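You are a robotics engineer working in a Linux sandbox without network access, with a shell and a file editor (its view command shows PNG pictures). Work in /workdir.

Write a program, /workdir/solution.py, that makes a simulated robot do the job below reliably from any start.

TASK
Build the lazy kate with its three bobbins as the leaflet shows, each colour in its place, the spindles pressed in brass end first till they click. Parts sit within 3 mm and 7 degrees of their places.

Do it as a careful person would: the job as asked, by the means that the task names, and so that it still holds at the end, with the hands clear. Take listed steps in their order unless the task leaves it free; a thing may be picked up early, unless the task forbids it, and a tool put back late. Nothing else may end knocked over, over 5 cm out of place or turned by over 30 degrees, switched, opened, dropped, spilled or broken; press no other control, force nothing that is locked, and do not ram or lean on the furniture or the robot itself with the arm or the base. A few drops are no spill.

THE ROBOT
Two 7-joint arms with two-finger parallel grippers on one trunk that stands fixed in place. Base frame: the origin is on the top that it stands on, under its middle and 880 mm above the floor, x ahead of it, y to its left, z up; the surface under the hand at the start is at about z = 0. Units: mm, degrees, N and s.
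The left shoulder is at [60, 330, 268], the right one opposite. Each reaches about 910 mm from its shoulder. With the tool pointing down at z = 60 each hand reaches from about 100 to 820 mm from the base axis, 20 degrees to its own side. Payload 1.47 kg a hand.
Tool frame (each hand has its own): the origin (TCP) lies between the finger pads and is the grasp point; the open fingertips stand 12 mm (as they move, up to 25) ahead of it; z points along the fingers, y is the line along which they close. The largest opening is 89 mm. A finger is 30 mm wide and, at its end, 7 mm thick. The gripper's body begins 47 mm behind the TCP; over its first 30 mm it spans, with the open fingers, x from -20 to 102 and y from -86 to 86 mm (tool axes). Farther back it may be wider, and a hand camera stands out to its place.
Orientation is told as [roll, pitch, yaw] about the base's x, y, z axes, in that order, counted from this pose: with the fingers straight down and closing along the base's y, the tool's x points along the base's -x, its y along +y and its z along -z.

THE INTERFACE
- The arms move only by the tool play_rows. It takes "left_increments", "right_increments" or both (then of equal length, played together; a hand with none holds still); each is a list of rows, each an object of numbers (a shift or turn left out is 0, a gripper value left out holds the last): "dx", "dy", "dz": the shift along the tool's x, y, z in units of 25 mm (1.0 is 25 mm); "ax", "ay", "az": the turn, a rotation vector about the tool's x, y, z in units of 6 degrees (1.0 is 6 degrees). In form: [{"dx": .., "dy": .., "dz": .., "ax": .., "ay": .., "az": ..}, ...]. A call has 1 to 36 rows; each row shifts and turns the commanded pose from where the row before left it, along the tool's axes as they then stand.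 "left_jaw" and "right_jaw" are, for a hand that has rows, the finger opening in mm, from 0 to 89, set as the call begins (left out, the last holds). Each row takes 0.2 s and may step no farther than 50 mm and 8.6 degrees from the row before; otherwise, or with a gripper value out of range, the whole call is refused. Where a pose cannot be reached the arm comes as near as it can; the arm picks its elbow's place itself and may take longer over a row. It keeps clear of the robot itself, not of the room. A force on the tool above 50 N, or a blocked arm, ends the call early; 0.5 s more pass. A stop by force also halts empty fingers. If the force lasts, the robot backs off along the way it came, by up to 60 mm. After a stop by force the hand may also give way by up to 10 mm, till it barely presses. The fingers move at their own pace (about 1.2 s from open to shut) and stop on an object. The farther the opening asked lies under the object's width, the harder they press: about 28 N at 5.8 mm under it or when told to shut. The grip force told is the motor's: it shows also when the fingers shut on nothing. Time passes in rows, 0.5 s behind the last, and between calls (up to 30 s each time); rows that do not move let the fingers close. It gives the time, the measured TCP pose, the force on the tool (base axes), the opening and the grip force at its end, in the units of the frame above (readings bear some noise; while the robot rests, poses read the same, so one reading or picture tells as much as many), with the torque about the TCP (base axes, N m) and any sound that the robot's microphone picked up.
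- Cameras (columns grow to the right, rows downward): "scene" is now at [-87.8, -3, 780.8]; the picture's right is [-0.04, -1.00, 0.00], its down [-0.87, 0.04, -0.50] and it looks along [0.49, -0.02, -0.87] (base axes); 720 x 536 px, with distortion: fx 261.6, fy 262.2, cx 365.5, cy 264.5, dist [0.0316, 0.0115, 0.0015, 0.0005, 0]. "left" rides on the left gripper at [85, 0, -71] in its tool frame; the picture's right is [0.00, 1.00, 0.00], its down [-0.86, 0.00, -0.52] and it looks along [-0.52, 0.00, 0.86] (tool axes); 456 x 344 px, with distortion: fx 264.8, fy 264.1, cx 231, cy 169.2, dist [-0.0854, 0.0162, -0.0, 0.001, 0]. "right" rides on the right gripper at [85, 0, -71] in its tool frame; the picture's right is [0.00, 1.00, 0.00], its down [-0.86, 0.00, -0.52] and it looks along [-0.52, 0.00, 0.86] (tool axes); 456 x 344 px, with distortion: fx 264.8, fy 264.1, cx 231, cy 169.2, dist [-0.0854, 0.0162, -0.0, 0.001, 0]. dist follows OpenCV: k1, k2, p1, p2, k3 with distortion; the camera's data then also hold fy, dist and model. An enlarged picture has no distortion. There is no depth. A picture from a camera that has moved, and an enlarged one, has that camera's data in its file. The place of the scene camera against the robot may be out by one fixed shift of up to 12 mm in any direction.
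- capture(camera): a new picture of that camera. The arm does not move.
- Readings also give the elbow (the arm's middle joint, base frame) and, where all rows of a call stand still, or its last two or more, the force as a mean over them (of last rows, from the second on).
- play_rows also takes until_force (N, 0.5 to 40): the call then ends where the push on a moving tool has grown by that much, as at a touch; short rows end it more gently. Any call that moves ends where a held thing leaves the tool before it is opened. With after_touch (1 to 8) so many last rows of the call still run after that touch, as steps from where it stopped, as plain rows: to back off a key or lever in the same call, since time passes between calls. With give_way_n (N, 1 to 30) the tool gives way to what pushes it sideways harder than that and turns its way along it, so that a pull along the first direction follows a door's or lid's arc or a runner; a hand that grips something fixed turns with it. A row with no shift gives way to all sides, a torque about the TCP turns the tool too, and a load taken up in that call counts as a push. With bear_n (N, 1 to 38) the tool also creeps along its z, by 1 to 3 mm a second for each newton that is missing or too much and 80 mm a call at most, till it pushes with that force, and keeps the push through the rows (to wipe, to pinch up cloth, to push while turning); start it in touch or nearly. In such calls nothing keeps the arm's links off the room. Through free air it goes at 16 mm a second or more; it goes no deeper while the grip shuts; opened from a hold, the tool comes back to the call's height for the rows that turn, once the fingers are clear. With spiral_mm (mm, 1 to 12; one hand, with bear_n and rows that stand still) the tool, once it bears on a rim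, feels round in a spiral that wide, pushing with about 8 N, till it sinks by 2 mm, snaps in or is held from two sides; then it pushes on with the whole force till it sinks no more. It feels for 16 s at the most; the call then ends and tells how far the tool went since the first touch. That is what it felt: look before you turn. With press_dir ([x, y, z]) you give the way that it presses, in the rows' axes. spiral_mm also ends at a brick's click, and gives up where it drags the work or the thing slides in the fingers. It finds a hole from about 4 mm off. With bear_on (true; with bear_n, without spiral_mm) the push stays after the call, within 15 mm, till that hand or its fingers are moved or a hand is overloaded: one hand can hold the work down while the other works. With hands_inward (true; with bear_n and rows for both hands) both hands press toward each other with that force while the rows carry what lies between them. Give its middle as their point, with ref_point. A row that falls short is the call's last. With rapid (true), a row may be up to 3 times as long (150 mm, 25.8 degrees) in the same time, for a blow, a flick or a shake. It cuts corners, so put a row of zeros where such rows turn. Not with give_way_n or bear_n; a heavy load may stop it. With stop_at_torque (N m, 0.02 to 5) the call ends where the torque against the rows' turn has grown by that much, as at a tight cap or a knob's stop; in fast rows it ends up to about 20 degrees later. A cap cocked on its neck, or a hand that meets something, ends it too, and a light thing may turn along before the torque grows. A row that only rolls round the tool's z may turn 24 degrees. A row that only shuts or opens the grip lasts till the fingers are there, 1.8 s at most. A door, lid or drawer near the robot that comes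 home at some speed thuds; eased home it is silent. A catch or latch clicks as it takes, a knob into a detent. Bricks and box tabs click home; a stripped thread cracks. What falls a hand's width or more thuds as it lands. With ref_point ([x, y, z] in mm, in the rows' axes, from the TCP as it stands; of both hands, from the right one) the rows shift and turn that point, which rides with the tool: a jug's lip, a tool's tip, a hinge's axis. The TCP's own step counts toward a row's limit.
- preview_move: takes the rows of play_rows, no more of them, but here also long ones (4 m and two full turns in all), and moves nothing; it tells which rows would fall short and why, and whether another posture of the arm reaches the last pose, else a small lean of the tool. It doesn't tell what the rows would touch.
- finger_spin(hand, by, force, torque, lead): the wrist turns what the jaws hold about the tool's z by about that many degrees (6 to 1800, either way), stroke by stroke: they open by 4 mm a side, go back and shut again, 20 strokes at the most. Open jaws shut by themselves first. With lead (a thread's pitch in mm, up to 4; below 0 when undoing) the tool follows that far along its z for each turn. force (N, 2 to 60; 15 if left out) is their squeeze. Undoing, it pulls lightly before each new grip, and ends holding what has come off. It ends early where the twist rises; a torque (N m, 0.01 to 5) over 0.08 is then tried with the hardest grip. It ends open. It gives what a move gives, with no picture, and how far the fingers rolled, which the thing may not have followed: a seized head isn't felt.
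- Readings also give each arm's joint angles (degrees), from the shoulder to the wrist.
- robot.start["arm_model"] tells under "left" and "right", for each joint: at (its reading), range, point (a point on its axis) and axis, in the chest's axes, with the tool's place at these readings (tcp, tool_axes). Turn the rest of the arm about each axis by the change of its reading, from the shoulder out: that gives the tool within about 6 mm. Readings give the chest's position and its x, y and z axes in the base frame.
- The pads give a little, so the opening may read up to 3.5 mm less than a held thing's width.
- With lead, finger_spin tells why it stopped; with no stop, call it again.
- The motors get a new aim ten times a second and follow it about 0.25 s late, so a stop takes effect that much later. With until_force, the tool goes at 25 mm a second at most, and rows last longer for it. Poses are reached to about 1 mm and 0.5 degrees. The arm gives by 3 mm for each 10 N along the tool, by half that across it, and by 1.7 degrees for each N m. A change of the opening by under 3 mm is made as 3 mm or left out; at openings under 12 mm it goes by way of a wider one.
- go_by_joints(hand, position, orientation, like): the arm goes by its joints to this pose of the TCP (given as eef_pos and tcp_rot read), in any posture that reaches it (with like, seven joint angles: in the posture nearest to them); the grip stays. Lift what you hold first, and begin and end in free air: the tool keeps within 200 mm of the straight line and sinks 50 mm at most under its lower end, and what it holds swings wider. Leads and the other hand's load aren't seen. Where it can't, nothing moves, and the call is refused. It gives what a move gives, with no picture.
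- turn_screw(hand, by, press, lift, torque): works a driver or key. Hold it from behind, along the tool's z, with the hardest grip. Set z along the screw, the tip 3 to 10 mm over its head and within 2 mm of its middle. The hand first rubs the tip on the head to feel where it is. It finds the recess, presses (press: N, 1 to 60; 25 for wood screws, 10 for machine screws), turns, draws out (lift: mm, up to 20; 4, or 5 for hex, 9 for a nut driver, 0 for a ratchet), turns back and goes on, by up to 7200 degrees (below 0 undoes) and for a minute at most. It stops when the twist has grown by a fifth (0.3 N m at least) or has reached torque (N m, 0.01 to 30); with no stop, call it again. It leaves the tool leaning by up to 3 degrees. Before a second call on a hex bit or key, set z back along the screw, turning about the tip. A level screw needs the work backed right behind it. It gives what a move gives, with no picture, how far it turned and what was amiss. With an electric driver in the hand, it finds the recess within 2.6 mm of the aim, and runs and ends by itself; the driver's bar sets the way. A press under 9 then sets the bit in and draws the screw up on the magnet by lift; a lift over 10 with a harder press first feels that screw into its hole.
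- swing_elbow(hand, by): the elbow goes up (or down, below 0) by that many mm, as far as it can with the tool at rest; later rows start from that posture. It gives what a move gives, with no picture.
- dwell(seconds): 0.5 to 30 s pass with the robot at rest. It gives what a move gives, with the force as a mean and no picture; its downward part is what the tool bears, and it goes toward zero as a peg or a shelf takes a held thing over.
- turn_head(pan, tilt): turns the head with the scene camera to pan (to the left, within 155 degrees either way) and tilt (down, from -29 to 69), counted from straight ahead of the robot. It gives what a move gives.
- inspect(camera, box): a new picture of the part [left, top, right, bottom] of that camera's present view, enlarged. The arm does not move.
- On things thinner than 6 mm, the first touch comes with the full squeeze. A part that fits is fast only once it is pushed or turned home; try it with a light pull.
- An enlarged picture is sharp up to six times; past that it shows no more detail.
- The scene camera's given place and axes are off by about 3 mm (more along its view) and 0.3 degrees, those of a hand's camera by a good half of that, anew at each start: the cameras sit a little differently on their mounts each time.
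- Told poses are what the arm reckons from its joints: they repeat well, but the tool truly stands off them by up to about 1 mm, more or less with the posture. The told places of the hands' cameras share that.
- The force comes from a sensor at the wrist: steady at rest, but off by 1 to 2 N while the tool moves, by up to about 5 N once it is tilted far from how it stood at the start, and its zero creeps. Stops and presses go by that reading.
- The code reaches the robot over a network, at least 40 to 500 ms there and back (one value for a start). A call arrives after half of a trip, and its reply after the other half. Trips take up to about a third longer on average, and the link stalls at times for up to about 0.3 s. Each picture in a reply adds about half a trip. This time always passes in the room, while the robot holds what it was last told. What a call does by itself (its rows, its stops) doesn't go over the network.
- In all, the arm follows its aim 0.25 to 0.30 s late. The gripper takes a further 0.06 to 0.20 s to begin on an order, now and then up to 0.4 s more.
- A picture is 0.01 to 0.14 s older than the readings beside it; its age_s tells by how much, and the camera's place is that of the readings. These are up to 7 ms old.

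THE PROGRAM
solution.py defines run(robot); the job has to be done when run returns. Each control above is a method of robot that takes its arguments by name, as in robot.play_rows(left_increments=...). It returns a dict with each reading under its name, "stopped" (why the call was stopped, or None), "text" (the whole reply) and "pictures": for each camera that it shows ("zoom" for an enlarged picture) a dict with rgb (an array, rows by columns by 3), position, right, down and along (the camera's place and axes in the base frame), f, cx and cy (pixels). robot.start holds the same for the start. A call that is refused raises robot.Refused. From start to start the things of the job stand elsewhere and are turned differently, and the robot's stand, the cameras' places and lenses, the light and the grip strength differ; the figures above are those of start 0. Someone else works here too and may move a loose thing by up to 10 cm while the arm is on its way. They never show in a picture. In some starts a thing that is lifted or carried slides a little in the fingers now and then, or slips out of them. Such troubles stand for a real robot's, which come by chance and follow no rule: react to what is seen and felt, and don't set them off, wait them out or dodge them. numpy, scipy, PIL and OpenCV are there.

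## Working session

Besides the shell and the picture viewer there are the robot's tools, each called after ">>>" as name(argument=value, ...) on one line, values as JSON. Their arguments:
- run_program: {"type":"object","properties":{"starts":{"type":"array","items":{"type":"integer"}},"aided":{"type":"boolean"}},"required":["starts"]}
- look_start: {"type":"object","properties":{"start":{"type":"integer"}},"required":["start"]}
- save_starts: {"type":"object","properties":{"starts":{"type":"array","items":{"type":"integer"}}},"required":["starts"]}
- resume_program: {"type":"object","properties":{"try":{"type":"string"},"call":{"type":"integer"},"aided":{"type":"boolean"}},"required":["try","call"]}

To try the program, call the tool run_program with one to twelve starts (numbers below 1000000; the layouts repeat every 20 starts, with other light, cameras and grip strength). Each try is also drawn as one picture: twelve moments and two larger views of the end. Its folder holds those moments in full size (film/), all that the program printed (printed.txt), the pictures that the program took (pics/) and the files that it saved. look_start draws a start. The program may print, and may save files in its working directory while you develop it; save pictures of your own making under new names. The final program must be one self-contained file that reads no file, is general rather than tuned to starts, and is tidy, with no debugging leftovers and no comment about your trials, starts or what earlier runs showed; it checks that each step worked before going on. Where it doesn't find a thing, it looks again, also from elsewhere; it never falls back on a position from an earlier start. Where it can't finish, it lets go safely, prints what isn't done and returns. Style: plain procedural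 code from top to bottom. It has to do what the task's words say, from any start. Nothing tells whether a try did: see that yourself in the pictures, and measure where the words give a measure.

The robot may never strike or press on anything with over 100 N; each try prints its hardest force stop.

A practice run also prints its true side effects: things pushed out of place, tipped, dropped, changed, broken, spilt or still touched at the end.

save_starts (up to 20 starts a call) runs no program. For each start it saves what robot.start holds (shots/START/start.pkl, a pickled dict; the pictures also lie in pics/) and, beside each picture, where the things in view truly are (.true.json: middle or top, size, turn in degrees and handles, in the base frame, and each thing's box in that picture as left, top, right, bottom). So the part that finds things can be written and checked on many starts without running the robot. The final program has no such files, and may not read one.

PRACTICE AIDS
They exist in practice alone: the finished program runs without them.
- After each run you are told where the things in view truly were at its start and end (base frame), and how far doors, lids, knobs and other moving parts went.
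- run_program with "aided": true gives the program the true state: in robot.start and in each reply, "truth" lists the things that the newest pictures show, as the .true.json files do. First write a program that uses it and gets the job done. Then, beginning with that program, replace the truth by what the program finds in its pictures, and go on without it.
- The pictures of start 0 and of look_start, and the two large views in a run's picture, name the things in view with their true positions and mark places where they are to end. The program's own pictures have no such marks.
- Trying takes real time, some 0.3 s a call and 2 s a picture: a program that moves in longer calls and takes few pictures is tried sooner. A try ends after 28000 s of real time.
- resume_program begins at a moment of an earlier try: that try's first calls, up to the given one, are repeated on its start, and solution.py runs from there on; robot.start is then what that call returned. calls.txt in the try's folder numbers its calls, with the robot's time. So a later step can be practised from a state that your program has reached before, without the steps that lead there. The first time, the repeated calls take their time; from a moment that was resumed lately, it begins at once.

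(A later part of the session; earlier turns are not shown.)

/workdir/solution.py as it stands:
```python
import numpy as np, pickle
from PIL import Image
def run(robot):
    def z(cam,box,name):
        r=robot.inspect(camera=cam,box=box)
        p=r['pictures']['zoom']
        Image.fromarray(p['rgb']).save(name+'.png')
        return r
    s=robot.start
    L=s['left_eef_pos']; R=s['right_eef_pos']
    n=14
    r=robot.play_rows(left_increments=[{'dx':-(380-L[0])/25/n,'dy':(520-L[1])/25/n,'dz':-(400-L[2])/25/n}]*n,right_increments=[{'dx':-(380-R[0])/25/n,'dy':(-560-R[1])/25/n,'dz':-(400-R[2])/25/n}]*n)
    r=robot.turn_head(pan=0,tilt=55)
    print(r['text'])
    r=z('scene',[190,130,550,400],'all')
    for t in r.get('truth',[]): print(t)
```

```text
start 5: the program ran to its end; ended at 5 s after 3 calls; force stops 0; side effects: none; picture: runs/004_start5/film.png
truly, at the start (base frame, mm): felt brake pad middle [283.0, 221.0, 16.0], turned -97.0 degrees; bobbin pulley middle [355.0, 243.0, 20.0], turned -90.0 degrees; bobbin core middle [299.0, 401.0, 52.0], turned -98.0 degrees; bobbin end disc middle [299.0, -412.0, 18.0], turned 59.0 degrees; spindle knob middle [295.0, 348.0, 26.0], turned -46.0 degrees; felt brake pad middle [365.0, 0.0, 16.0], turned -90.0 degrees; bobbin pulley middle [424.0, 326.0, 20.0], turned -160.0 degrees; bobbin core middle [365.0, 51.0, 52.0], turned -3.0 degrees; bobbin end disc middle [288.0, -313.0, 18.0], turned 115.0 degrees; spindle knob middle [208.0, -197.0, 26.0], turned 158.0 degrees; felt brake pad middle [365.0, -65.0, 16.0], turned -90.0 degrees; bobbin pulley middle [347.0, 157.0, 20.0], turned -177.0 degrees; bobbin core middle [416.0, 247.0, 52.0], turned -44.0 degrees; bobbin end disc middle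 [355.0, -225.0, 18.0], turned -90.0 degrees; spindle knob middle [255.0, -215.0, 26.0], turned -57.0 degrees; top bar middle [435.0, -15.0, 17.0], turned -90.0 degrees
truly, at the end (base frame, mm): felt brake pad middle [283.0, 221.0, 16.0], turned -97.0 degrees; bobbin pulley middle [355.0, 243.0, 20.0], turned -90.0 degrees; bobbin core middle [299.0, 401.0, 52.0], turned -98.0 degrees; bobbin end disc middle [299.0, -412.0, 18.0], turned 59.0 degrees; spindle knob middle [295.0, 348.0, 26.0], turned -46.0 degrees; felt brake pad middle [365.0, 0.0, 16.0], turned -90.0 degrees; bobbin pulley middle [424.0, 326.0, 20.0], turned -160.0 degrees; bobbin core middle [365.0, 51.0, 52.0], turned -3.0 degrees; bobbin end disc middle [288.0, -313.0, 18.0], turned 115.0 degrees; spindle knob middle [208.0, -197.0, 26.0], turned 158.0 degrees; felt brake pad middle [365.0, -65.0, 16.0], turned -90.0 degrees; bobbin pulley middle [347.0, 157.0, 20.0], turned -177.0 degrees; bobbin core middle [416.0, 247.0, 52.0], turned -44.0 degrees; bobbin end disc middle [355.0, -225.0, 18.0], turned -90.0 degrees; spindle knob middle [255.0, -215.0, 26.0], turned -57.0 degrees; top bar middle [435.0, -15.0, 17.0], turned -90.0 degrees
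0.04, 0.0]
right_width: 88.8
right_grip_force: 0.0
right_joint angles: [68.5, -58.2, -51.6, 99.3, -47.8, 115.8, -170.8]
right_elbow: [12.9, -561.0, 450.3]
chest position: [0.0, -0.2, 267.8]
chest axes: [[1.0, 0.0, 0.0], [0.0, 1.0, 0.0], [0.0, 0.0, 1.0]]
head pan, tilt: [0.0, 54.9]
{'name': 'felt brake pad', 'centre': [283.0, 221.0, 16.0], 'size': [32.0, 30.0, 8.0], 'yaw': -97.0, 'tilt': 0, 'foot_top_z': [12.0, 20.0]}
{'name': 'bobbin pulley', 'centre': [355.0, 243.0, 20.0], 'size': [56.0, 56.0, 16.0], 'yaw': -90.0, 'tilt': 0, 'foot_top_z': [12.0, 28.0]}
{'name': 'bobbin core', 'centre': [299.0, 401.0, 52.0], 'size': [22.0, 21.0, 80.0], 'yaw': -98.0, 'tilt': 0, 'foot_top_z': [12.0, 92.0]}
{'name': 'bobbin end disc', 'centre': [299.0, -412.0, 18.0], 'size': [56.0, 56.0, 11.0], 'yaw': 59.0, 'tilt': 0, 'foot_top_z': [12.0, 23.0]}
{'name': 'spindle knob', 'centre': [295.0, 348.0, 26.0], 'size': [24.0, 24.0, 27.0], 'yaw': -46.0, 'tilt': 0, 'foot_top_z': [12.0, 39.0]}
{'name': 'felt brake pad', 'centre': [365.0, 0.0, 16.0], 'size': [32.0, 30.0, 8.0], 'yaw': -90.0, 'tilt': 0, 'foot_top_z': [12.0, 20.0]}
{'name': 'bobbin pulley', 'centre': [424.0, 326.0, 20.0], 'size': [56.0, 56.0, 16.0], 'yaw': -160.0, 'tilt': 0, 'foot_top_z': [12.0, 28.0]}
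{'name': 'bobbin core', 'centre': [365.0, 51.0, 52.0], 'size': [22.0, 21.0, 80.0], 'yaw': -3.0, 'tilt': 0, 'foot_top_z': [12.0, 92.0]}
{'name': 'bobbin end disc', 'centre': [288.0, -313.0, 18.0], 'size': [56.0, 56.0, 11.0], 'yaw': 115.0, 'tilt': 0, 'foot_top_z': [12.0, 23.0]}
{'name': 'spindle knob', 'centre': [208.0, -197.0, 26.0], 'size': [24.0, 24.0, 27.0], 'yaw': 158.0, 'tilt': 0, 'foot_top_z': [12.0, 39.0]}
{'name': 'felt brake pad', 'centre': [365.0, -65.0, 16.0], 'size': [32.0, 30.0, 8.0], 'yaw': -90.0, 'tilt': 0, 'foot_top_z': [12.0, 20.0]}
{'name': 'bobbin pulley', 'centre': [347.0, 157.0, 20.0], 'size': [56.0, 56.0, 16.0], 'yaw': -177.0, 'tilt': 0, 'foot_top_z': [12.0, 28.0]}
{'name': 'bobbin core', 'centre': [416.0, 247.0, 52.0], 'size': [22.0, 21.0, 80.0], 'yaw': -44.0, 'tilt': 0, 'foot_top_z': [12.0, 92.0]}
{'name': 'bobbin end disc', 'centre': [355.0, -225.0, 18.0], 'size': [56.0, 56.0, 11.0], 'yaw': -90.0, 'tilt': 0, 'foot_top_z': [12.0, 23.0]}
{'name': 'spindle knob', 'centre': [255.0, -215.0, 26.0], 'size': [24.0, 24.0, 27.0], 'yaw': -57.0, 'tilt': 0, 'foot_top_z': [12.0, 39.0]}
{'name': 'top bar', 'centre': [435.0, -15.0, 17.0], 'size': [210.0, 24.0, 10.0], 'yaw': -90.0, 'tilt': 0, 'foot_top_z': [12.0, 22.0]}

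start 6: the program ran to its end; ended at 5 s after 3 calls; force stops 0; side effects: none; picture: runs/004_start6/film.png
truly, at the start (base frame, mm): felt brake pad middle [176.0, 241.0, 16.0], turned 169.0 degrees; bobbin pulley middle [355.0, 343.0, 20.0], turned -90.0 degrees; bobbin core middle [370.0, 400.0, 52.0], turned -176.0 degrees; bobbin end disc middle [329.0, -317.0, 18.0], turned 45.0 degrees; felt brake pad middle [365.0, 100.0, 16.0], turned -90.0 degrees; bobbin pulley middle [397.0, 478.0, 20.0], turned -165.0 degrees; bobbin core middle [283.0, 358.0, 52.0], turned -33.0 degrees; bobbin end disc middle [327.0, -192.0, 18.0], turned -30.0 degrees; spindle knob middle [338.0, -10.0, 26.0], turned -172.0 degrees; felt brake pad middle [365.0, 35.0, 16.0], turned -90.0 degrees; bobbin pulley middle [355.0, 255.0, 20.0], turned -90.0 degrees; bobbin core middle [263.0, 274.0, 52.0], turned 98.0 degrees; bobbin end disc middle [433.0, -338.0, 18.0], turned -91.0 degrees; spindle knob middle [202.0, -99.0, 26.0], turned -83.0 degrees; top bar middle [435.0, 85.0, 17.0], turned -90.0 degrees; yarn guide post middle [435.0, -240.0, 74.0], turned -90.0 degrees
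truly, at the end (base frame, mm): felt brake pad middle [176.0, 241.0, 16.0], turned 169.0 degrees; bobbin pulley middle [355.0, 343.0, 20.0], turned -90.0 degrees; bobbin core middle [370.0, 400.0, 52.0], turned -176.0 degrees; bobbin end disc middle [329.0, -317.0, 18.0], turned 45.0 degrees; felt brake pad middle [365.0, 100.0, 16.0], turned -90.0 degrees; bobbin pulley middle [397.0, 478.0, 20.0], turned -165.0 degrees; bobbin core middle [283.0, 358.0, 52.0], turned -33.0 degrees; bobbin end disc middle [327.0, -192.0, 18.0], turned -30.0 degrees; spindle knob middle [338.0, -10.0, 26.0], turned -172.0 degrees; felt brake pad middle [365.0, 35.0, 16.0], turned -90.0 degrees; bobbin pulley middle [355.0, 255.0, 20.0], turned -90.0 degrees; bobbin core middle [263.0, 274.0, 52.0], turned 98.0 degrees; bobbin end disc middle [433.0, -338.0, 18.0], turned -91.0 degrees; spindle knob middle [202.0, -99.0, 26.0], turned -83.0 degrees; top bar middle [435.0, 85.0, 17.0], turned -90.0 degrees; yarn guide post middle [435.0, -240.0, 74.0], turned -90.0 degrees
ht_width: 88.9
right_grip_force: 0.0
right_joint angles: [62.1, -51.9, -52.0, 102.7, -44.1, 109.9, -175.9]
right_elbow: [-2.1, -536.0, 474.0]
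chest position: [-0.2, 0.1, 268.1]
chest axes: [[1.0, 0.0, 0.0], [0.0, 1.0, -0.0002], [0.0, 0.0002, 1.0]]
head pan, tilt: [0.0, 55.1]
{'name': 'felt brake pad', 'centre': [176.0, 241.0, 16.0], 'size': [32.0, 30.0, 8.0], 'yaw': 169.0, 'tilt': 0, 'foot_top_z': [12.0, 20.0]}
{'name': 'bobbin pulley', 'centre': [355.0, 343.0, 20.0], 'size': [56.0, 56.0, 16.0], 'yaw': -90.0, 'tilt': 0, 'foot_top_z': [12.0, 28.0]}
{'name': 'bobbin core', 'centre': [370.0, 400.0, 52.0], 'size': [22.0, 21.0, 80.0], 'yaw': -176.0, 'tilt': 0, 'foot_top_z': [12.0, 92.0]}
{'name': 'bobbin end disc', 'centre': [329.0, -317.0, 18.0], 'size': [56.0, 56.0, 11.0], 'yaw': 45.0, 'tilt': 0, 'foot_top_z': [12.0, 23.0]}
{'name': 'felt brake pad', 'centre': [365.0, 100.0, 16.0], 'size': [32.0, 30.0, 8.0], 'yaw': -90.0, 'tilt': 0, 'foot_top_z': [12.0, 20.0]}
{'name': 'bobbin pulley', 'centre': [397.0, 478.0, 20.0], 'size': [56.0, 56.0, 16.0], 'yaw': -165.0, 'tilt': 0, 'foot_top_z': [12.0, 28.0]}
{'name': 'bobbin core', 'centre': [283.0, 358.0, 52.0], 'size': [22.0, 21.0, 80.0], 'yaw': -33.0, 'tilt': 0, 'foot_top_z': [12.0, 92.0]}
{'name': 'bobbin end disc', 'centre': [327.0, -192.0, 18.0], 'size': [56.0, 56.0, 11.0], 'yaw': -30.0, 'tilt': 0, 'foot_top_z': [12.0, 23.0]}
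{'name': 'spindle knob', 'centre': [338.0, -10.0, 26.0], 'size': [24.0, 24.0, 27.0], 'yaw': -172.0, 'tilt': 0, 'foot_top_z': [12.0, 39.0]}
{'name': 'felt brake pad', 'centre': [365.0, 35.0, 16.0], 'size': [32.0, 30.0, 8.0], 'yaw': -90.0, 'tilt': 0, 'foot_top_z': [12.0, 20.0]}
{'name': 'bobbin pulley', 'centre': [355.0, 255.0, 20.0], 'size': [56.0, 56.0, 16.0], 'yaw': -90.0, 'tilt': 0, 'foot_top_z': [12.0, 28.0]}
{'name': 'bobbin core', 'centre': [263.0, 274.0, 52.0], 'size': [22.0, 21.0, 80.0], 'yaw': 98.0, 'tilt': 0, 'foot_top_z': [12.0, 92.0]}
{'name': 'bobbin end disc', 'centre': [433.0, -338.0, 18.0], 'size': [56.0, 56.0, 11.0], 'yaw': -91.0, 'tilt': 0, 'foot_top_z': [12.0, 23.0]}
{'name': 'spindle knob', 'centre': [202.0, -99.0, 26.0], 'size': [24.0, 24.0, 27.0], 'yaw': -83.0, 'tilt': 0, 'foot_top_z': [12.0, 39.0]}
{'name': 'top bar', 'centre': [435.0, 85.0, 17.0], 'size': [210.0, 24.0, 10.0], 'yaw': -90.0, 'tilt': 0, 'foot_top_z': [12.0, 22.0]}
{'name': 'yarn guide post', 'centre': [435.0, -240.0, 74.0], 'size': [27.0, 14.0, 117.0], 'yaw': -90.0, 'tilt': 0, 'foot_top_z': [16.0, 133.0]}

start 7: the program ran to its end; ended at 5 s after 3 calls; force stops 0; side effects: none; picture: runs/004_start7/film.png
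truly, at the start (base frame, mm): felt brake pad middle [295.0, 218.0, 16.0], turned -163.0 degrees; bobbin pulley middle [335.0, 125.0, 20.0], turned -2.0 degrees; bobbin core middle [390.0, 132.0, 52.0], turned 35.0 degrees; bobbin end disc middle [333.0, -567.0, 18.0], turned -25.0 degrees; spindle knob middle [417.0, 238.0, 26.0], turned -69.0 degrees; felt brake pad middle [350.0, -40.0, 16.0], turned -162.0 degrees; bobbin pulley middle [355.0, 231.0, 20.0], turned -90.0 degrees; bobbin core middle [194.0, 23.0, 52.0], turned -95.0 degrees; bobbin end disc middle [424.0, -533.0, 18.0], turned 127.0 degrees; spindle knob middle [347.0, -235.0, 26.0], turned 135.0 degrees; felt brake pad middle [478.0, 64.0, 11.0], turned -150.0 degrees; bobbin pulley middle [375.0, 314.0, 17.0], turned -132.0 degrees; bobbin core middle [336.0, 10.0, 52.0], turned -70.0 degrees; bobbin end disc middle [371.0, -340.0, 18.0], turned 89.0 degrees; spindle knob middle [341.0, -129.0, 26.0], turned -76.0 degrees; top bar middle [435.0, -115.0, 17.0], turned -90.0 degrees
truly, at the end (base frame, mm): felt brake pad middle [295.0, 218.0, 16.0], turned -163.0 degrees; bobbin pulley middle [335.0, 125.0, 20.0], turned -2.0 degrees; bobbin core middle [390.0, 132.0, 52.0], turned 35.0 degrees; bobbin end disc middle [333.0, -567.0, 18.0], turned -25.0 degrees; spindle knob middle [417.0, 238.0, 26.0], turned -69.0 degrees; felt brake pad middle [350.0, -40.0, 16.0], turned -162.0 degrees; bobbin pulley middle [355.0, 231.0, 20.0], turned -90.0 degrees; bobbin core middle [194.0, 23.0, 52.0], turned -95.0 degrees; bobbin end disc middle [424.0, -533.0, 18.0], turned 127.0 degrees; spindle knob middle [347.0, -235.0, 26.0], turned 135.0 degrees; felt brake pad middle [478.0, 64.0, 11.0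], turned -150.0 degrees; bobbin pulley middle [375.0, 314.0, 17.0], turned -132.0 degrees; bobbin core middle [336.0, 10.0, 52.0], turned -70.0 degrees; bobbin end disc middle [371.0, -340.0, 18.0], turned 89.0 degrees; spindle knob middle [341.0, -129.0, 26.0], turned -76.0 degrees; top bar middle [435.0, -115.0, 17.0], turned -90.0 degrees
 0.0]
right_width: 88.8
right_grip_force: 0.1
right_joint angles: [69.6, -59.2, -51.2, 98.9, -48.7, 116.9, -170.1]
right_elbow: [17.1, -564.1, 446.1]
chest position: [-0.0, -0.0, 267.9]
chest axes: [[1.0, 0.0, 0.0], [0.0, 1.0, 0.0], [0.0, 0.0, 1.0]]
head pan, tilt: [0.0, 55.1]
{'name': 'felt brake pad', 'centre': [295.0, 218.0, 16.0], 'size': [32.0, 30.0, 8.0], 'yaw': -163.0, 'tilt': 0, 'foot_top_z': [12.0, 20.0]}
{'name': 'bobbin pulley', 'centre': [335.0, 125.0, 20.0], 'size': [56.0, 56.0, 16.0], 'yaw': -2.0, 'tilt': 0, 'foot_top_z': [12.0, 28.0]}
{'name': 'bobbin core', 'centre': [390.0, 132.0, 52.0], 'size': [22.0, 21.0, 80.0], 'yaw': 35.0, 'tilt': 0, 'foot_top_z': [12.0, 92.0]}
{'name': 'bobbin end disc', 'centre': [333.0, -567.0, 18.0], 'size': [56.0, 56.0, 11.0], 'yaw': -25.0, 'tilt': 0, 'foot_top_z': [12.0, 23.0]}
{'name': 'spindle knob', 'centre': [417.0, 238.0, 26.0], 'size': [24.0, 24.0, 27.0], 'yaw': -69.0, 'tilt': 0, 'foot_top_z': [12.0, 39.0]}
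{'name': 'felt brake pad', 'centre': [350.0, -40.0, 16.0], 'size': [32.0, 30.0, 8.0], 'yaw': -162.0, 'tilt': 0, 'foot_top_z': [12.0, 20.0]}
{'name': 'bobbin pulley', 'centre': [355.0, 231.0, 20.0], 'size': [56.0, 56.0, 16.0], 'yaw': -90.0, 'tilt': 0, 'foot_top_z': [12.0, 28.0]}
{'name': 'bobbin core', 'centre': [194.0, 23.0, 52.0], 'size': [22.0, 21.0, 80.0], 'yaw': -95.0, 'tilt': 0, 'foot_top_z': [12.0, 92.0]}
{'name': 'bobbin end disc', 'centre': [424.0, -533.0, 18.0], 'size': [56.0, 56.0, 11.0], 'yaw': 127.0, 'tilt': 0, 'foot_top_z': [12.0, 23.0]}
{'name': 'spindle knob', 'centre': [347.0, -235.0, 26.0], 'size': [24.0, 24.0, 27.0], 'yaw': 135.0, 'tilt': 0, 'foot_top_z': [12.0, 39.0]}
{'name': 'felt brake pad', 'centre': [478.0, 64.0, 11.0], 'size': [32.0, 30.0, 8.0], 'yaw': -150.0, 'tilt': 28, 'foot_top_z': [-3.0, 25.0]}
{'name': 'bobbin pulley', 'centre': [375.0, 314.0, 17.0], 'size': [56.0, 56.0, 16.0], 'yaw': -132.0, 'tilt': 21, 'foot_top_z': [-4.0, 39.0]}
{'name': 'bobbin core', 'centre': [336.0, 10.0, 52.0], 'size': [22.0, 21.0, 80.0], 'yaw': -70.0, 'tilt': 0, 'foot_top_z': [12.0, 92.0]}
{'name': 'bobbin end disc', 'centre': [371.0, -340.0, 18.0], 'size': [56.0, 56.0, 11.0], 'yaw': 89.0, 'tilt': 0, 'foot_top_z': [12.0, 23.0]}
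{'name': 'spindle knob', 'centre': [341.0, -129.0, 26.0], 'size': [24.0, 24.0, 27.0], 'yaw': -76.0, 'tilt': 0, 'foot_top_z': [12.0, 39.0]}
{'name': 'top bar', 'centre': [435.0, -115.0, 17.0], 'size': [210.0, 24.0, 10.0], 'yaw': -90.0, 'tilt': 0, 'foot_top_z': [12.0, 22.0]}

start 8: the program ran to its end; ended at 5 s after 3 calls; force stops 0; side effects: none; picture: runs/004_start8/film.png
truly, at the start (base frame, mm): felt brake pad middle [233.0, 131.0, 16.0], turned 9.0 degrees; bobbin pulley middle [269.0, 215.0, 20.0], turned -110.0 degrees; bobbin core middle [383.0, -58.0, 52.0], turned 127.0 degrees; bobbin end disc middle [337.0, -450.0, 18.0], turned 78.0 degrees; spindle knob middle [386.0, 220.0, 26.0], turned -28.0 degrees; felt brake pad middle [368.0, 83.0, 16.0], turned -15.0 degrees; bobbin pulley middle [343.0, 299.0, 20.0], turned 94.0 degrees; bobbin core middle [444.0, 281.0, 52.0], turned -142.0 degrees; bobbin end disc middle [288.0, -288.0, 18.0], turned -80.0 degrees; spindle knob middle [453.0, -155.0, 26.0], turned 9.0 degrees; felt brake pad middle [398.0, -279.0, 16.0], turned -95.0 degrees; bobbin pulley middle [355.0, 155.0, 20.0], turned -90.0 degrees; bobbin core middle [283.0, 340.0, 52.0], turned 67.0 degrees; bobbin end disc middle [376.0, -170.0, 18.0], turned 169.0 degrees; spindle knob middle [383.0, -364.0, 26.0], turned 11.0 degrees; top bar middle [435.0, -15.0, 17.0], turned -90.0 degrees
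truly, at the end (base frame, mm): felt brake pad middle [233.0, 131.0, 16.0], turned 9.0 degrees; bobbin pulley middle [269.0, 215.0, 20.0], turned -110.0 degrees; bobbin core middle [383.0, -58.0, 52.0], turned 127.0 degrees; bobbin end disc middle [337.0, -450.0, 18.0], turned 78.0 degrees; spindle knob middle [386.0, 220.0, 26.0], turned -28.0 degrees; felt brake pad middle [368.0, 83.0, 16.0], turned -15.0 degrees; bobbin pulley middle [343.0, 299.0, 20.0], turned 94.0 degrees; bobbin core middle [444.0, 281.0, 52.0], turned -142.0 degrees; bobbin end disc middle [288.0, -288.0, 18.0], turned -80.0 degrees; spindle knob middle [453.0, -155.0, 26.0], turned 9.0 degrees; felt brake pad middle [398.0, -279.0, 16.0], turned -95.0 degrees; bobbin pulley middle [355.0, 155.0, 20.0], turned -90.0 degrees; bobbin core middle [283.0, 340.0, 52.0], turned 67.0 degrees; bobbin end disc middle [376.0, -170.0, 18.0], turned 169.0 degrees; spindle knob middle [383.0, -364.0, 26.0], turned 11.0 degrees; top bar middle [435.0, -15.0, 17.0], turned -90.0 degrees
, 0.02, 0.0]
right_width: 88.8
right_grip_force: 0.0
right_joint angles: [69.2, -58.5, -51.6, 98.8, -48.2, 116.4, -170.6]
right_elbow: [16.0, -561.9, 449.0]
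chest position: [-0.0, -0.1, 267.9]
chest axes: [[1.0, 0.0, 0.0], [0.0, 1.0, 0.0], [0.0, 0.0, 1.0]]
head pan, tilt: [0.1, 55.0]
{'name': 'felt brake pad', 'centre': [233.0, 131.0, 16.0], 'size': [32.0, 30.0, 8.0], 'yaw': 9.0, 'tilt': 0, 'foot_top_z': [12.0, 20.0]}
{'name': 'bobbin pulley', 'centre': [269.0, 215.0, 20.0], 'size': [56.0, 56.0, 16.0], 'yaw': -110.0, 'tilt': 0, 'foot_top_z': [12.0, 28.0]}
{'name': 'bobbin core', 'centre': [383.0, -58.0, 52.0], 'size': [22.0, 21.0, 80.0], 'yaw': 127.0, 'tilt': 0, 'foot_top_z': [12.0, 92.0]}
{'name': 'bobbin end disc', 'centre': [337.0, -450.0, 18.0], 'size': [56.0, 56.0, 11.0], 'yaw': 78.0, 'tilt': 0, 'foot_top_z': [12.0, 23.0]}
{'name': 'spindle knob', 'centre': [386.0, 220.0, 26.0], 'size': [24.0, 24.0, 27.0], 'yaw': -28.0, 'tilt': 0, 'foot_top_z': [12.0, 39.0]}
{'name': 'felt brake pad', 'centre': [368.0, 83.0, 16.0], 'size': [32.0, 30.0, 8.0], 'yaw': -15.0, 'tilt': 0, 'foot_top_z': [12.0, 20.0]}
{'name': 'bobbin pulley', 'centre': [343.0, 299.0, 20.0], 'size': [56.0, 56.0, 16.0], 'yaw': 94.0, 'tilt': 0, 'foot_top_z': [12.0, 28.0]}
{'name': 'bobbin core', 'centre': [444.0, 281.0, 52.0], 'size': [22.0, 21.0, 80.0], 'yaw': -142.0, 'tilt': 0, 'foot_top_z': [12.0, 92.0]}
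{'name': 'bobbin end disc', 'centre': [288.0, -288.0, 18.0], 'size': [56.0, 56.0, 11.0], 'yaw': -80.0, 'tilt': 0, 'foot_top_z': [12.0, 23.0]}
{'name': 'spindle knob', 'centre': [453.0, -155.0, 26.0], 'size': [24.0, 24.0, 27.0], 'yaw': 9.0, 'tilt': 0, 'foot_top_z': [12.0, 39.0]}
{'name': 'felt brake pad', 'centre': [398.0, -279.0, 16.0], 'size': [32.0, 30.0, 8.0], 'yaw': -95.0, 'tilt': 0, 'foot_top_z': [12.0, 20.0]}
{'name': 'bobbin pulley', 'centre': [355.0, 155.0, 20.0], 'size': [56.0, 56.0, 16.0], 'yaw': -90.0, 'tilt': 0, 'foot_top_z': [12.0, 28.0]}
{'name': 'bobbin core', 'centre': [283.0, 340.0, 52.0], 'size': [22.0, 21.0, 80.0], 'yaw': 67.0, 'tilt': 0, 'foot_top_z': [12.0, 92.0]}
{'name': 'bobbin end disc', 'centre': [376.0, -170.0, 18.0], 'size': [56.0, 56.0, 11.0], 'yaw': 169.0, 'tilt': 0, 'foot_top_z': [12.0, 23.0]}
{'name': 'spindle knob', 'centre': [383.0, -364.0, 26.0], 'size': [24.0, 24.0, 27.0], 'yaw': 11.0, 'tilt': 0, 'foot_top_z': [12.0, 39.0]}
{'name': 'top bar', 'centre': [435.0, -15.0, 17.0], 'size': [210.0, 24.0, 10.0], 'yaw': -90.0, 'tilt': 0, 'foot_top_z': [12.0, 22.0]}

start 9: the program ran to its end; ended at 5 s after 3 calls; force stops 0; side effects: none; picture: runs/004_start9/film.png
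truly, at the start (base frame, mm): felt brake pad middle [429.0, 273.0, 16.0], turned -151.0 degrees; bobbin pulley middle [352.0, 360.0, 20.0], turned 84.0 degrees; bobbin core middle [427.0, 334.0, 52.0], turned 81.0 degrees; bobbin end disc middle [288.0, -329.0, 18.0], turned -44.0 degrees; spindle knob middle [234.0, 220.0, 26.0], turned 154.0 degrees; felt brake pad middle [365.0, 100.0, 16.0], turned -90.0 degrees; bobbin pulley middle [395.0, 512.0, 18.0], turned -84.0 degrees; bobbin core middle [412.0, 389.0, 52.0], turned -65.0 degrees; bobbin end disc middle [276.0, -245.0, 18.0], turned 91.0 degrees; spindle knob middle [286.0, -162.0, 26.0], turned 57.0 degrees; felt brake pad middle [347.0, -10.0, 16.0], turned -45.0 degrees; bobbin pulley middle [308.0, 275.0, 20.0], turned 103.0 degrees; bobbin core middle [292.0, 339.0, 52.0], turned -35.0 degrees; bobbin end disc middle [182.0, -137.0, 18.0], turned -30.0 degrees; spindle knob middle [356.0, -138.0, 26.0], turned -120.0 degrees; top bar middle [425.0, 117.0, 17.0], turned 85.0 degrees
truly, at the end (base frame, mm): felt brake pad middle [429.0, 273.0, 16.0], turned -151.0 degrees; bobbin pulley middle [352.0, 360.0, 20.0], turned 84.0 degrees; bobbin core middle [427.0, 334.0, 52.0], turned 81.0 degrees; bobbin end disc middle [288.0, -329.0, 18.0], turned -44.0 degrees; spindle knob middle [234.0, 220.0, 26.0], turned 154.0 degrees; felt brake pad middle [365.0, 100.0, 16.0], turned -90.0 degrees; bobbin pulley middle [395.0, 512.0, 18.0], turned -84.0 degrees; bobbin core middle [412.0, 389.0, 52.0], turned -65.0 degrees; bobbin end disc middle [276.0, -245.0, 18.0], turned 91.0 degrees; spindle knob middle [286.0, -162.0, 26.0], turned 57.0 degrees; felt brake pad middle [347.0, -10.0, 16.0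], turned -45.0 degrees; bobbin pulley middle [308.0, 275.0, 20.0], turned 103.0 degrees; bobbin core middle [292.0, 339.0, 52.0], turned -35.0 degrees; bobbin end disc middle [182.0, -137.0, 18.0], turned -30.0 degrees; spindle knob middle [356.0, -138.0, 26.0], turned -120.0 degrees; top bar middle [425.0, 117.0, 17.0], turned 85.0 degrees
9]
right_width: 88.7
right_grip_force: 0.0
right_joint angles: [62.4, -52.6, -51.7, 102.9, -44.9, 110.2, -175.8]
right_elbow: [-2.1, -538.1, 472.2]
chest position: [0.1, 0.2, 268.0]
chest axes: [[1.0, 0.0, 0.0], [0.0, 1.0, -0.0002], [0.0, 0.0002, 1.0]]
head pan, tilt: [0.0, 55.1]
{'name': 'felt brake pad', 'centre': [429.0, 273.0, 16.0], 'size': [32.0, 30.0, 8.0], 'yaw': -151.0, 'tilt': 0, 'foot_top_z': [12.0, 20.0]}
{'name': 'bobbin pulley', 'centre': [352.0, 360.0, 20.0], 'size': [56.0, 56.0, 16.0], 'yaw': 84.0, 'tilt': 0, 'foot_top_z': [12.0, 28.0]}
{'name': 'bobbin core', 'centre': [427.0, 334.0, 52.0], 'size': [22.0, 21.0, 80.0], 'yaw': 81.0, 'tilt': 0, 'foot_top_z': [12.0, 92.0]}
{'name': 'bobbin end disc', 'centre': [288.0, -329.0, 18.0], 'size': [56.0, 56.0, 11.0], 'yaw': -44.0, 'tilt': 0, 'foot_top_z': [12.0, 23.0]}
{'name': 'spindle knob', 'centre': [234.0, 220.0, 26.0], 'size': [24.0, 24.0, 27.0], 'yaw': 154.0, 'tilt': 0, 'foot_top_z': [12.0, 39.0]}
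{'name': 'felt brake pad', 'centre': [365.0, 100.0, 16.0], 'size': [32.0, 30.0, 8.0], 'yaw': -90.0, 'tilt': 0, 'foot_top_z': [12.0, 20.0]}
{'name': 'bobbin pulley', 'centre': [395.0, 512.0, 18.0], 'size': [56.0, 56.0, 16.0], 'yaw': -84.0, 'tilt': 22, 'foot_top_z': [-1.0, 37.0]}
{'name': 'bobbin core', 'centre': [412.0, 389.0, 52.0], 'size': [22.0, 21.0, 80.0], 'yaw': -65.0, 'tilt': 0, 'foot_top_z': [12.0, 92.0]}
{'name': 'bobbin end disc', 'centre': [276.0, -245.0, 18.0], 'size': [56.0, 56.0, 11.0], 'yaw': 91.0, 'tilt': 0, 'foot_top_z': [12.0, 23.0]}
{'name': 'spindle knob', 'centre': [286.0, -162.0, 26.0], 'size': [24.0, 24.0, 27.0], 'yaw': 57.0, 'tilt': 0, 'foot_top_z': [12.0, 39.0]}
{'name': 'felt brake pad', 'centre': [347.0, -10.0, 16.0], 'size': [32.0, 30.0, 8.0], 'yaw': -45.0, 'tilt': 0, 'foot_top_z': [12.0, 20.0]}
{'name': 'bobbin pulley', 'centre': [308.0, 275.0, 20.0], 'size': [56.0, 56.0, 16.0], 'yaw': 103.0, 'tilt': 0, 'foot_top_z': [12.0, 28.0]}
{'name': 'bobbin core', 'centre': [292.0, 339.0, 52.0], 'size': [22.0, 21.0, 80.0], 'yaw': -35.0, 'tilt': 0, 'foot_top_z': [12.0, 92.0]}
{'name': 'bobbin end disc', 'centre': [182.0, -137.0, 18.0], 'size': [56.0, 56.0, 11.0], 'yaw': -30.0, 'tilt': 0, 'foot_top_z': [12.0, 23.0]}
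{'name': 'spindle knob', 'centre': [356.0, -138.0, 26.0], 'size': [24.0, 24.0, 27.0], 'yaw': -120.0, 'tilt': 0, 'foot_top_z': [12.0, 39.0]}
{'name': 'top bar', 'centre': [425.0, 117.0, 17.0], 'size': [210.0, 24.0, 10.0], 'yaw': 85.0, 'tilt': 0, 'foot_top_z': [12.0, 22.0]}
```

```bash
cd /workdir; cat > mont.py <<'E'
import sys
from PIL import Image, ImageDraw
def mont(files,out,cols,crop=None,scale=1.0,labels=None):
    ims=[Image.open(f).convert('RGB') if isinstance(f,str) else Image.fromarray(f) for f in files]
    if crop: ims=[i.crop(crop) for i in ims]
    if scale!=1: ims=[i.resize((int(i.width*scale),int(i.height*scale)),Image.LANCZOS) for i in ims]
    w=max(i.width for i in ims);h=max(i.height for i in ims)
    rows=(len(ims)+cols-1)//cols
    M=Image.new('RGB',(w*cols,h*rows))
    for k,i in enumerate(ims):
        M.paste(i,((k%cols)*w,(k//cols)*h))
        lab=labels[k] if labels else (files[k][-28:] if isinstance(files[k],str) else str(k))
        d=ImageDraw.Draw(M); d.rectangle([(k%cols)*w,(k//cols)*h,(k%cols)*w+6*len(lab)+4,(k//cols)*h+11],fill=(0,0,0)); d.text(((k%cols)*w+2,(k//cols)*h),lab,fill=(255,255,0))
    M.save(out)
if __name__=='__main__':
    mont(sys.argv[4:],sys.argv[1],int(sys.argv[2]),scale=float(sys.argv[3]))
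E
python3 -c "
from mont import mont
mont([f'runs/004_start{i}/all.png' for i in range(1,10)],'m1.png',2,crop=(0,60,720,420))
"
```

```text
(no output)
```

View /workdir/m1.png

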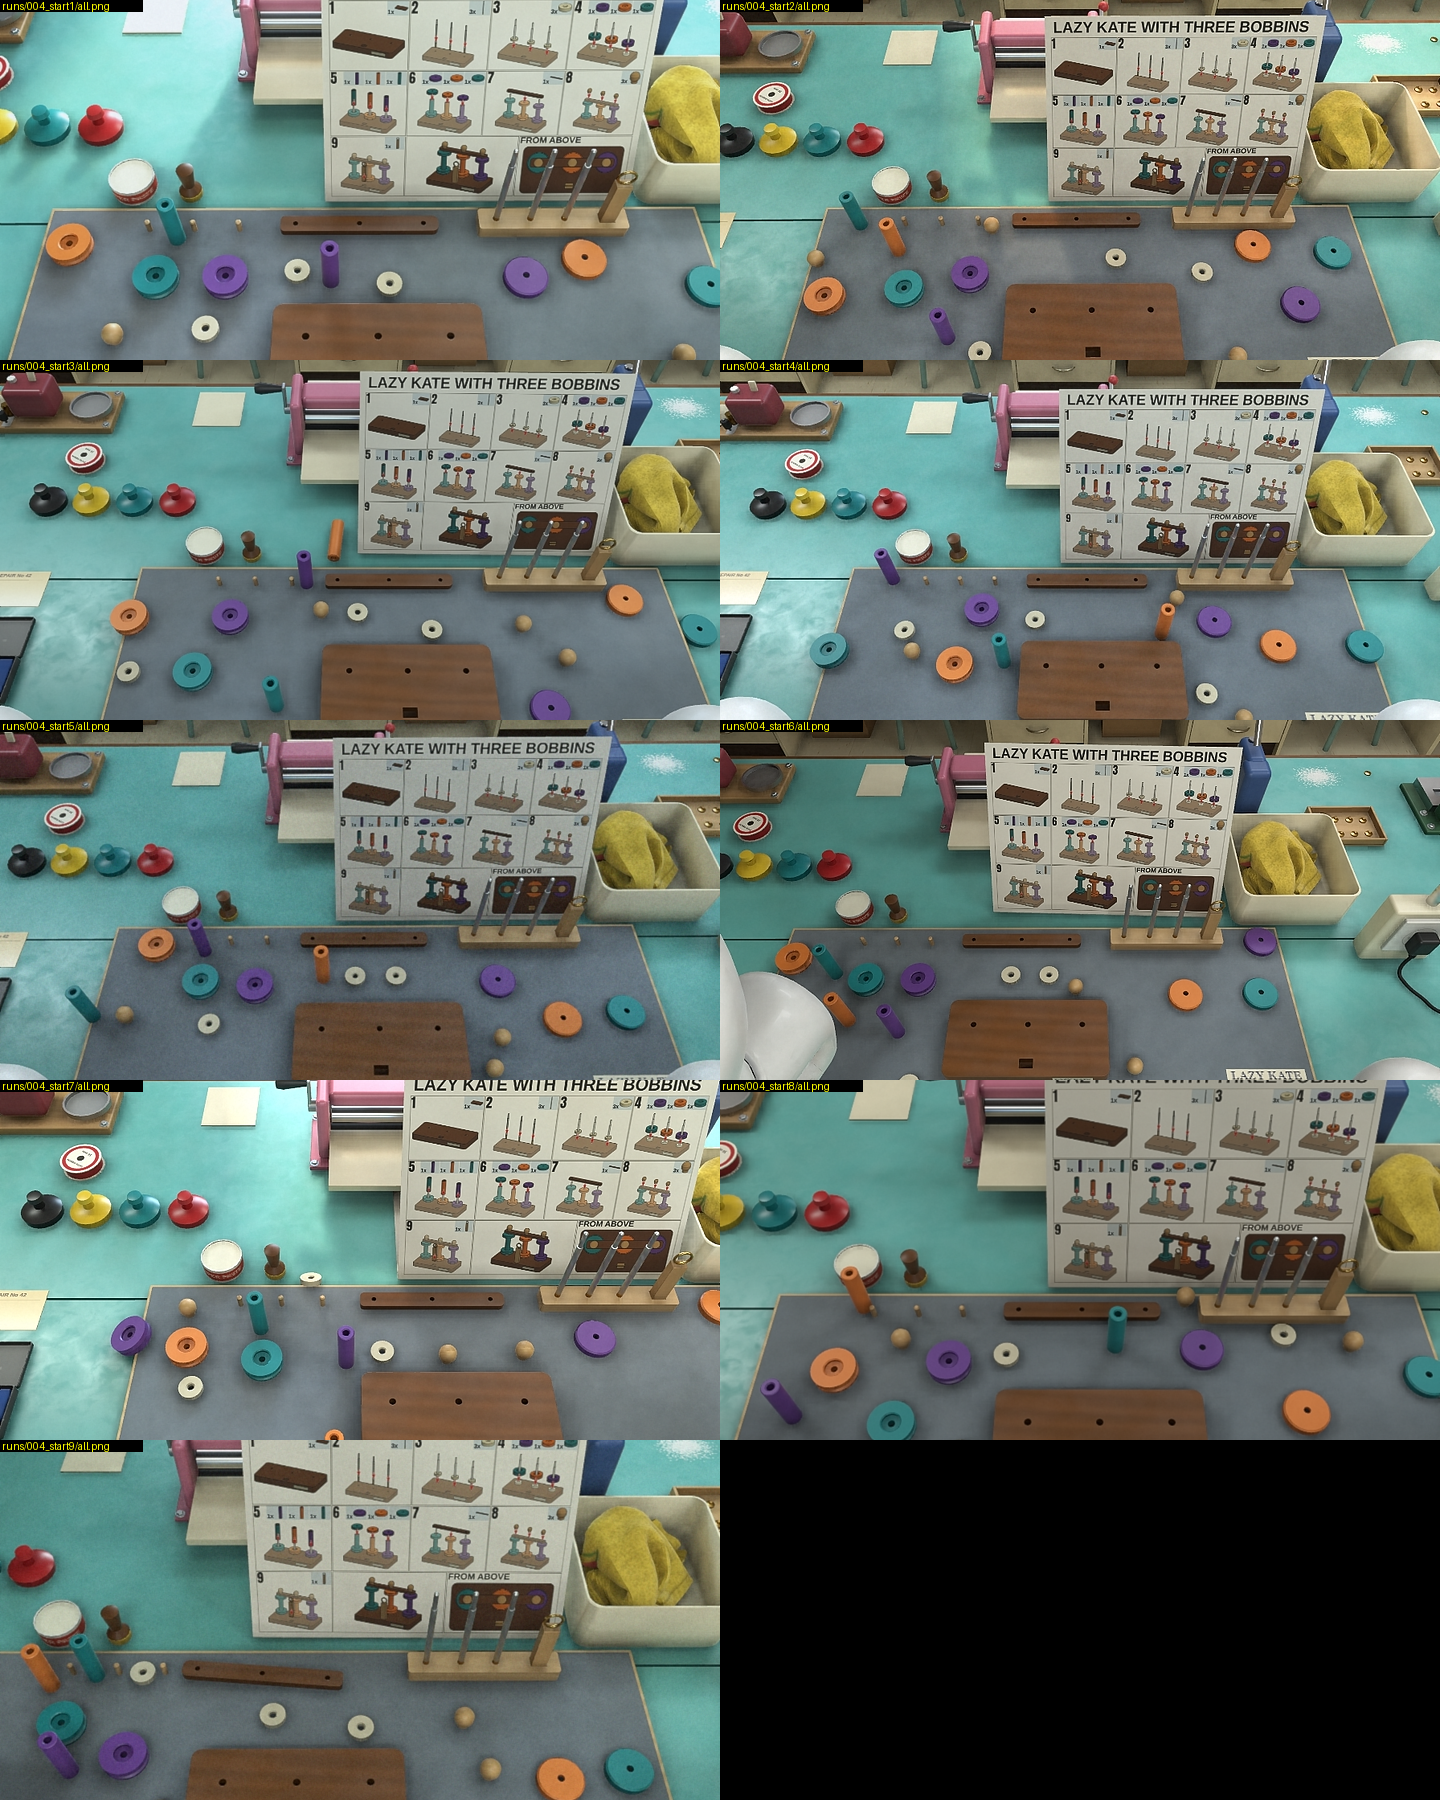

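```bash
cd /workdir; mkdir -p dev; cat > dev/lib0.py <<'E'
import numpy as np, pickle, json
from scipy.spatial.transform import Rotation as Rot
from PIL import Image
R0=np.diag([-1.,1,-1])
LOG=open('log.txt','w')
def log(*a):
    print(*a,file=LOG); LOG.flush()
def rpy(r,p,y): return Rot.from_euler('xyz',[r,p,y],degrees=True).as_matrix()@R0
def ori(yaw=0,tilt=0):
    # tilt>0: camera side goes up
    return Rot.from_euler('z',yaw,degrees=True).as_matrix()@Rot.from_euler('y',tilt,degrees=True).as_matrix()@R0
class S: pass
def init(robot):
    S.robot=robot; S.r=dict(robot.start); S.n=0
def call(name,**k):
    r=getattr(S.robot,name)(**k); S.n+=1
    if 'left_eef_pos' in r: S.r=r
    return r
def pose(h): return np.array(S.r[h+'_eef_pos'],float), rpy(*S.r[h+'_tcp_rot'])
def rows(p0,Ra,p1,Rb,step=25,astep=7,n=None):
    rv=Rot.from_matrix(Ra.T@Rb).as_rotvec(degrees=True)
    d=np.array(p1,float)-p0
    if n is None: n=int(max(1,np.ceil(np.linalg.norm(d)/step),np.ceil(np.linalg.norm(rv)/astep)))
    out=[];R=Ra
    for i in range(n):
        t=R.T@d/n/25; a=rv/n/6
        out.append(dict(dx=t[0],dy=t[1],dz=t[2],ax=a[0],ay=a[1],az=a[2]))
        R=R@Rot.from_rotvec(rv/n,degrees=True).as_matrix()
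    return [{k:float(v) for k,v in o.items()} for o in out]
def brief(h,r=None):
    r=r or S.r
    return f"#{S.n} t={r['t']} {h} p={r[h+'_eef_pos']} r={r[h+'_tcp_rot']} F={r[h+'_contact_force']} M={r[h+'_moment']} w={r[h+'_width']} g={r[h+'_grip_force']} st={r['stopped']}"
def extra(r):
    return [l for l in r['text'].split('\n') if not l.startswith(('t:','left_','right_','chest','head','left joints','right joints'))]
def move(h,p=None,R=None,jaw=None,step=25,astep=7,n=None,hold=0,**k):
    p0,Ra=pose(h)
    p=p0 if p is None else np.array(p,float); R=Ra if R is None else R
    rs=rows(p0,Ra,p,R,step,astep,n)+[{}]*hold
    for i in range(0,len(rs),36):
        a={h+'_increments':rs[i:i+36],**k}
        if jaw is not None: a[h+'_jaw']=jaw
        r=call('play_rows',**a)
        log(brief(h),'err',np.round(pose(h)[0]-p,1),extra(r))
        if r['stopped']: break
    return r
def grip(h,w,n=1):
    r=call('play_rows',**{h+'_increments':[{}]*n,h+'_jaw':w}); log(brief(h),extra(r)); return r
def keep(name,r,p):
    Image.fromarray(p['rgb']).save(name+'.png')
    pickle.dump(dict(pic=p,state={k:v for k,v in S.r.items() if k not in('pictures','arm_model')},truth=r.get('truth')),open(name+'.pkl','wb'))
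def cap(c,name):
    r=call('capture',camera=c); p=r['pictures'][c]; keep(name,r,p); setattr(S,'cam_'+c,p); return r
def zoom(c,box,name):
    r=call('inspect',camera=c,box=[int(round(b)) for b in box]); p=r['pictures']['zoom']; keep(name,r,p); return r
def campose(c):
    s=S.robot.start['pictures'][c]
    if c=='scene': return getattr(S,'cam_scene',s)
    p0=np.array(S.robot.start[c+'_eef_pos']);Ra=rpy(*S.robot.start[c+'_tcp_rot']);p,R=pose(c);D=R@Ra.T
    return dict(s,position=p+D@(s['position']-p0),right=D@s['right'],down=D@s['down'],along=D@s['along'])
def proj(c,P):
    d=np.array(P,float)-c['position']; z=d@c['along']; x=d@c['right']/z; y=d@c['down']/z
    if 'dist' in c:
        k=c['dist']; r2=x*x+y*y; f=1+k[0]*r2+k[1]*r2*r2
        x,y=x*f+2*k[2]*x*y+k[3]*(r2+2*x*x),y*f+k[2]*(r2+2*y*y)+2*k[3]*x*y
    return np.array([c['f']*x+c['cx'],c.get('fy',c['f'])*y+c['cy']]),z
def zoom_at(c,P,half,name):
    cam=campose(c);(u,v),z=proj(cam,P); s=half*cam['f']/z; H,W=cam['rgb'].shape[:2]
    return zoom(c,[max(0,u-s*4/3),max(0,v-s),min(W,u+s*4/3),min(H,v+s)],name)
E
cat > dev/e1.py <<'E'
def run(robot):
    init(robot)
    move('left',[380,400,300])
    move('right',[300,-60,160],ori(0))
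    r=cap('right','base_full'); log(r.get('truth'))
    r=zoom_at('right',[290,-15,32],20,'base_hole'); log(r.get('truth'))
    zoom('right',[130,230,330,344],'fingers_open')
    move('right',[240,-15,120],ori(0))
    r=cap('right','base_full2'); log(r.get('truth'))
    zoom_at('right',[225,-15,32],25,'mortise')
    zoom_at('right',[290,-15,32],15,'base_hole2')
    move('right',[300,-200,220],ori(0))
    move('right',[330,-240,200],ori(0,-45))
    r=cap('right','rack_full'); log(r.get('truth'))
    r=zoom_at('right',[435,-240,100],90,'rack_side'); log(r.get('truth'))
    zoom_at('right',[435,-240,160],25,'sp_top')
    zoom_at('right',[435,-240,40],25,'sp_bot')
    zoom_at('right',[435,-340,110],40,'post')
    zoom_at('scene',pose('right')[0],120,'hand_tilt')
    move('right',[380,-240,260],ori(0))
    r=cap('right','rack_top'); log(r.get('truth'))
    zoom_at('right',[435,-240,160],25,'sp_top2')
    move('left',[363,269,100],ori(0))
    cap('left','pul_full')
    zoom_at('left',[363,269,28],35,'pulley')
    move('left',[363,269,170],ori(0))
    move('left',[381,72,170],ori(0))
    move('left',[370,100,110],ori(0))
    cap('left','pad_full')
    zoom_at('left',[381,72,20],22,'pad')
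    zoom_at('left',[347,130,26],22,'knob')
    zoom_at('left',[435,65,22],22,'bar')
    zoom_at('left',[534,115,10],45,'core_lying')
    for d in ([0.3,0,0],[0.3,0,0],[0,0.3,0],[0,0.3,0],[0,0,0.3],[0,0,0],[0,0,0]):
        move('left',pose('left')[0]+d)
E
cat > mk.sh <<'E'
#!/bin/bash
cat "$@" > /workdir/solution.py
E
chmod +x mk.sh; ./mk.sh dev/lib0.py dev/e1.py
```

```text
(no output)
```

>>> run_program(starts=[0], aided=true)

```text
start 0: the program ran to its end; ended at 38 s after 38 calls; force stops 0; side effects: none; picture: runs/005_start0/film.png
truly, at the start (base frame, mm): felt brake pad middle [381.0, 72.0, 16.0], turned 70.0 degrees; bobbin pulley middle [279.0, 355.0, 20.0], turned -90.0 degrees; bobbin core middle [534.0, 115.0, 10.0], turned -85.0 degrees; bobbin end disc middle [340.0, -440.0, 18.0], turned -105.0 degrees; spindle knob middle [347.0, 130.0, 26.0], turned 70.0 degrees; felt brake pad middle [276.0, -256.0, 16.0], turned 98.0 degrees; bobbin pulley middle [363.0, 269.0, 20.0], turned 88.0 degrees; bobbin core middle [395.0, -47.0, 52.0], turned -101.0 degrees; bobbin end disc middle [355.0, -313.0, 18.0], turned -90.0 degrees; spindle knob middle [191.0, 121.0, 26.0], turned -124.0 degrees; felt brake pad middle [339.0, -96.0, 16.0], turned -80.0 degrees; bobbin pulley middle [268.0, 214.0, 20.0], turned -171.0 degrees; bobbin core middle [431.0, 370.0, 52.0], turned 31.0 degrees; bobbin end disc middle [355.0, -225.0, 18.0], turned -90.0 degrees; spindle knob middle [389.0, 7.0, 26.0], turned -87.0 degrees; top bar middle [435.0, -15.0, 17.0], turned -90.0 degrees
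truly, at the end (base frame, mm): felt brake pad middle [381.0, 72.0, 16.0], turned 70.0 degrees; bobbin pulley middle [279.0, 355.0, 20.0], turned -90.0 degrees; bobbin core middle [534.0, 115.0, 10.0], turned -85.0 degrees; bobbin end disc middle [340.0, -440.0, 18.0], turned -105.0 degrees; spindle knob middle [347.0, 130.0, 26.0], turned 70.0 degrees; felt brake pad middle [276.0, -256.0, 16.0], turned 98.0 degrees; bobbin pulley middle [363.0, 269.0, 20.0], turned 88.0 degrees; bobbin core middle [395.0, -47.0, 52.0], turned -101.0 degrees; bobbin end disc middle [355.0, -313.0, 18.0], turned -90.0 degrees; spindle knob middle [191.0, 121.0, 26.0], turned -124.0 degrees; felt brake pad middle [339.0, -96.0, 16.0], turned -80.0 degrees; bobbin pulley middle [268.0, 214.0, 20.0], turned -171.0 degrees; bobbin core middle [431.0, 370.0, 52.0], turned 31.0 degrees; bobbin end disc middle [355.0, -225.0, 18.0], turned -90.0 degrees; spindle knob middle [389.0, 7.0, 26.0], turned -87.0 degrees; top bar middle [435.0, -15.0, 17.0], turned -90.0 degrees
```

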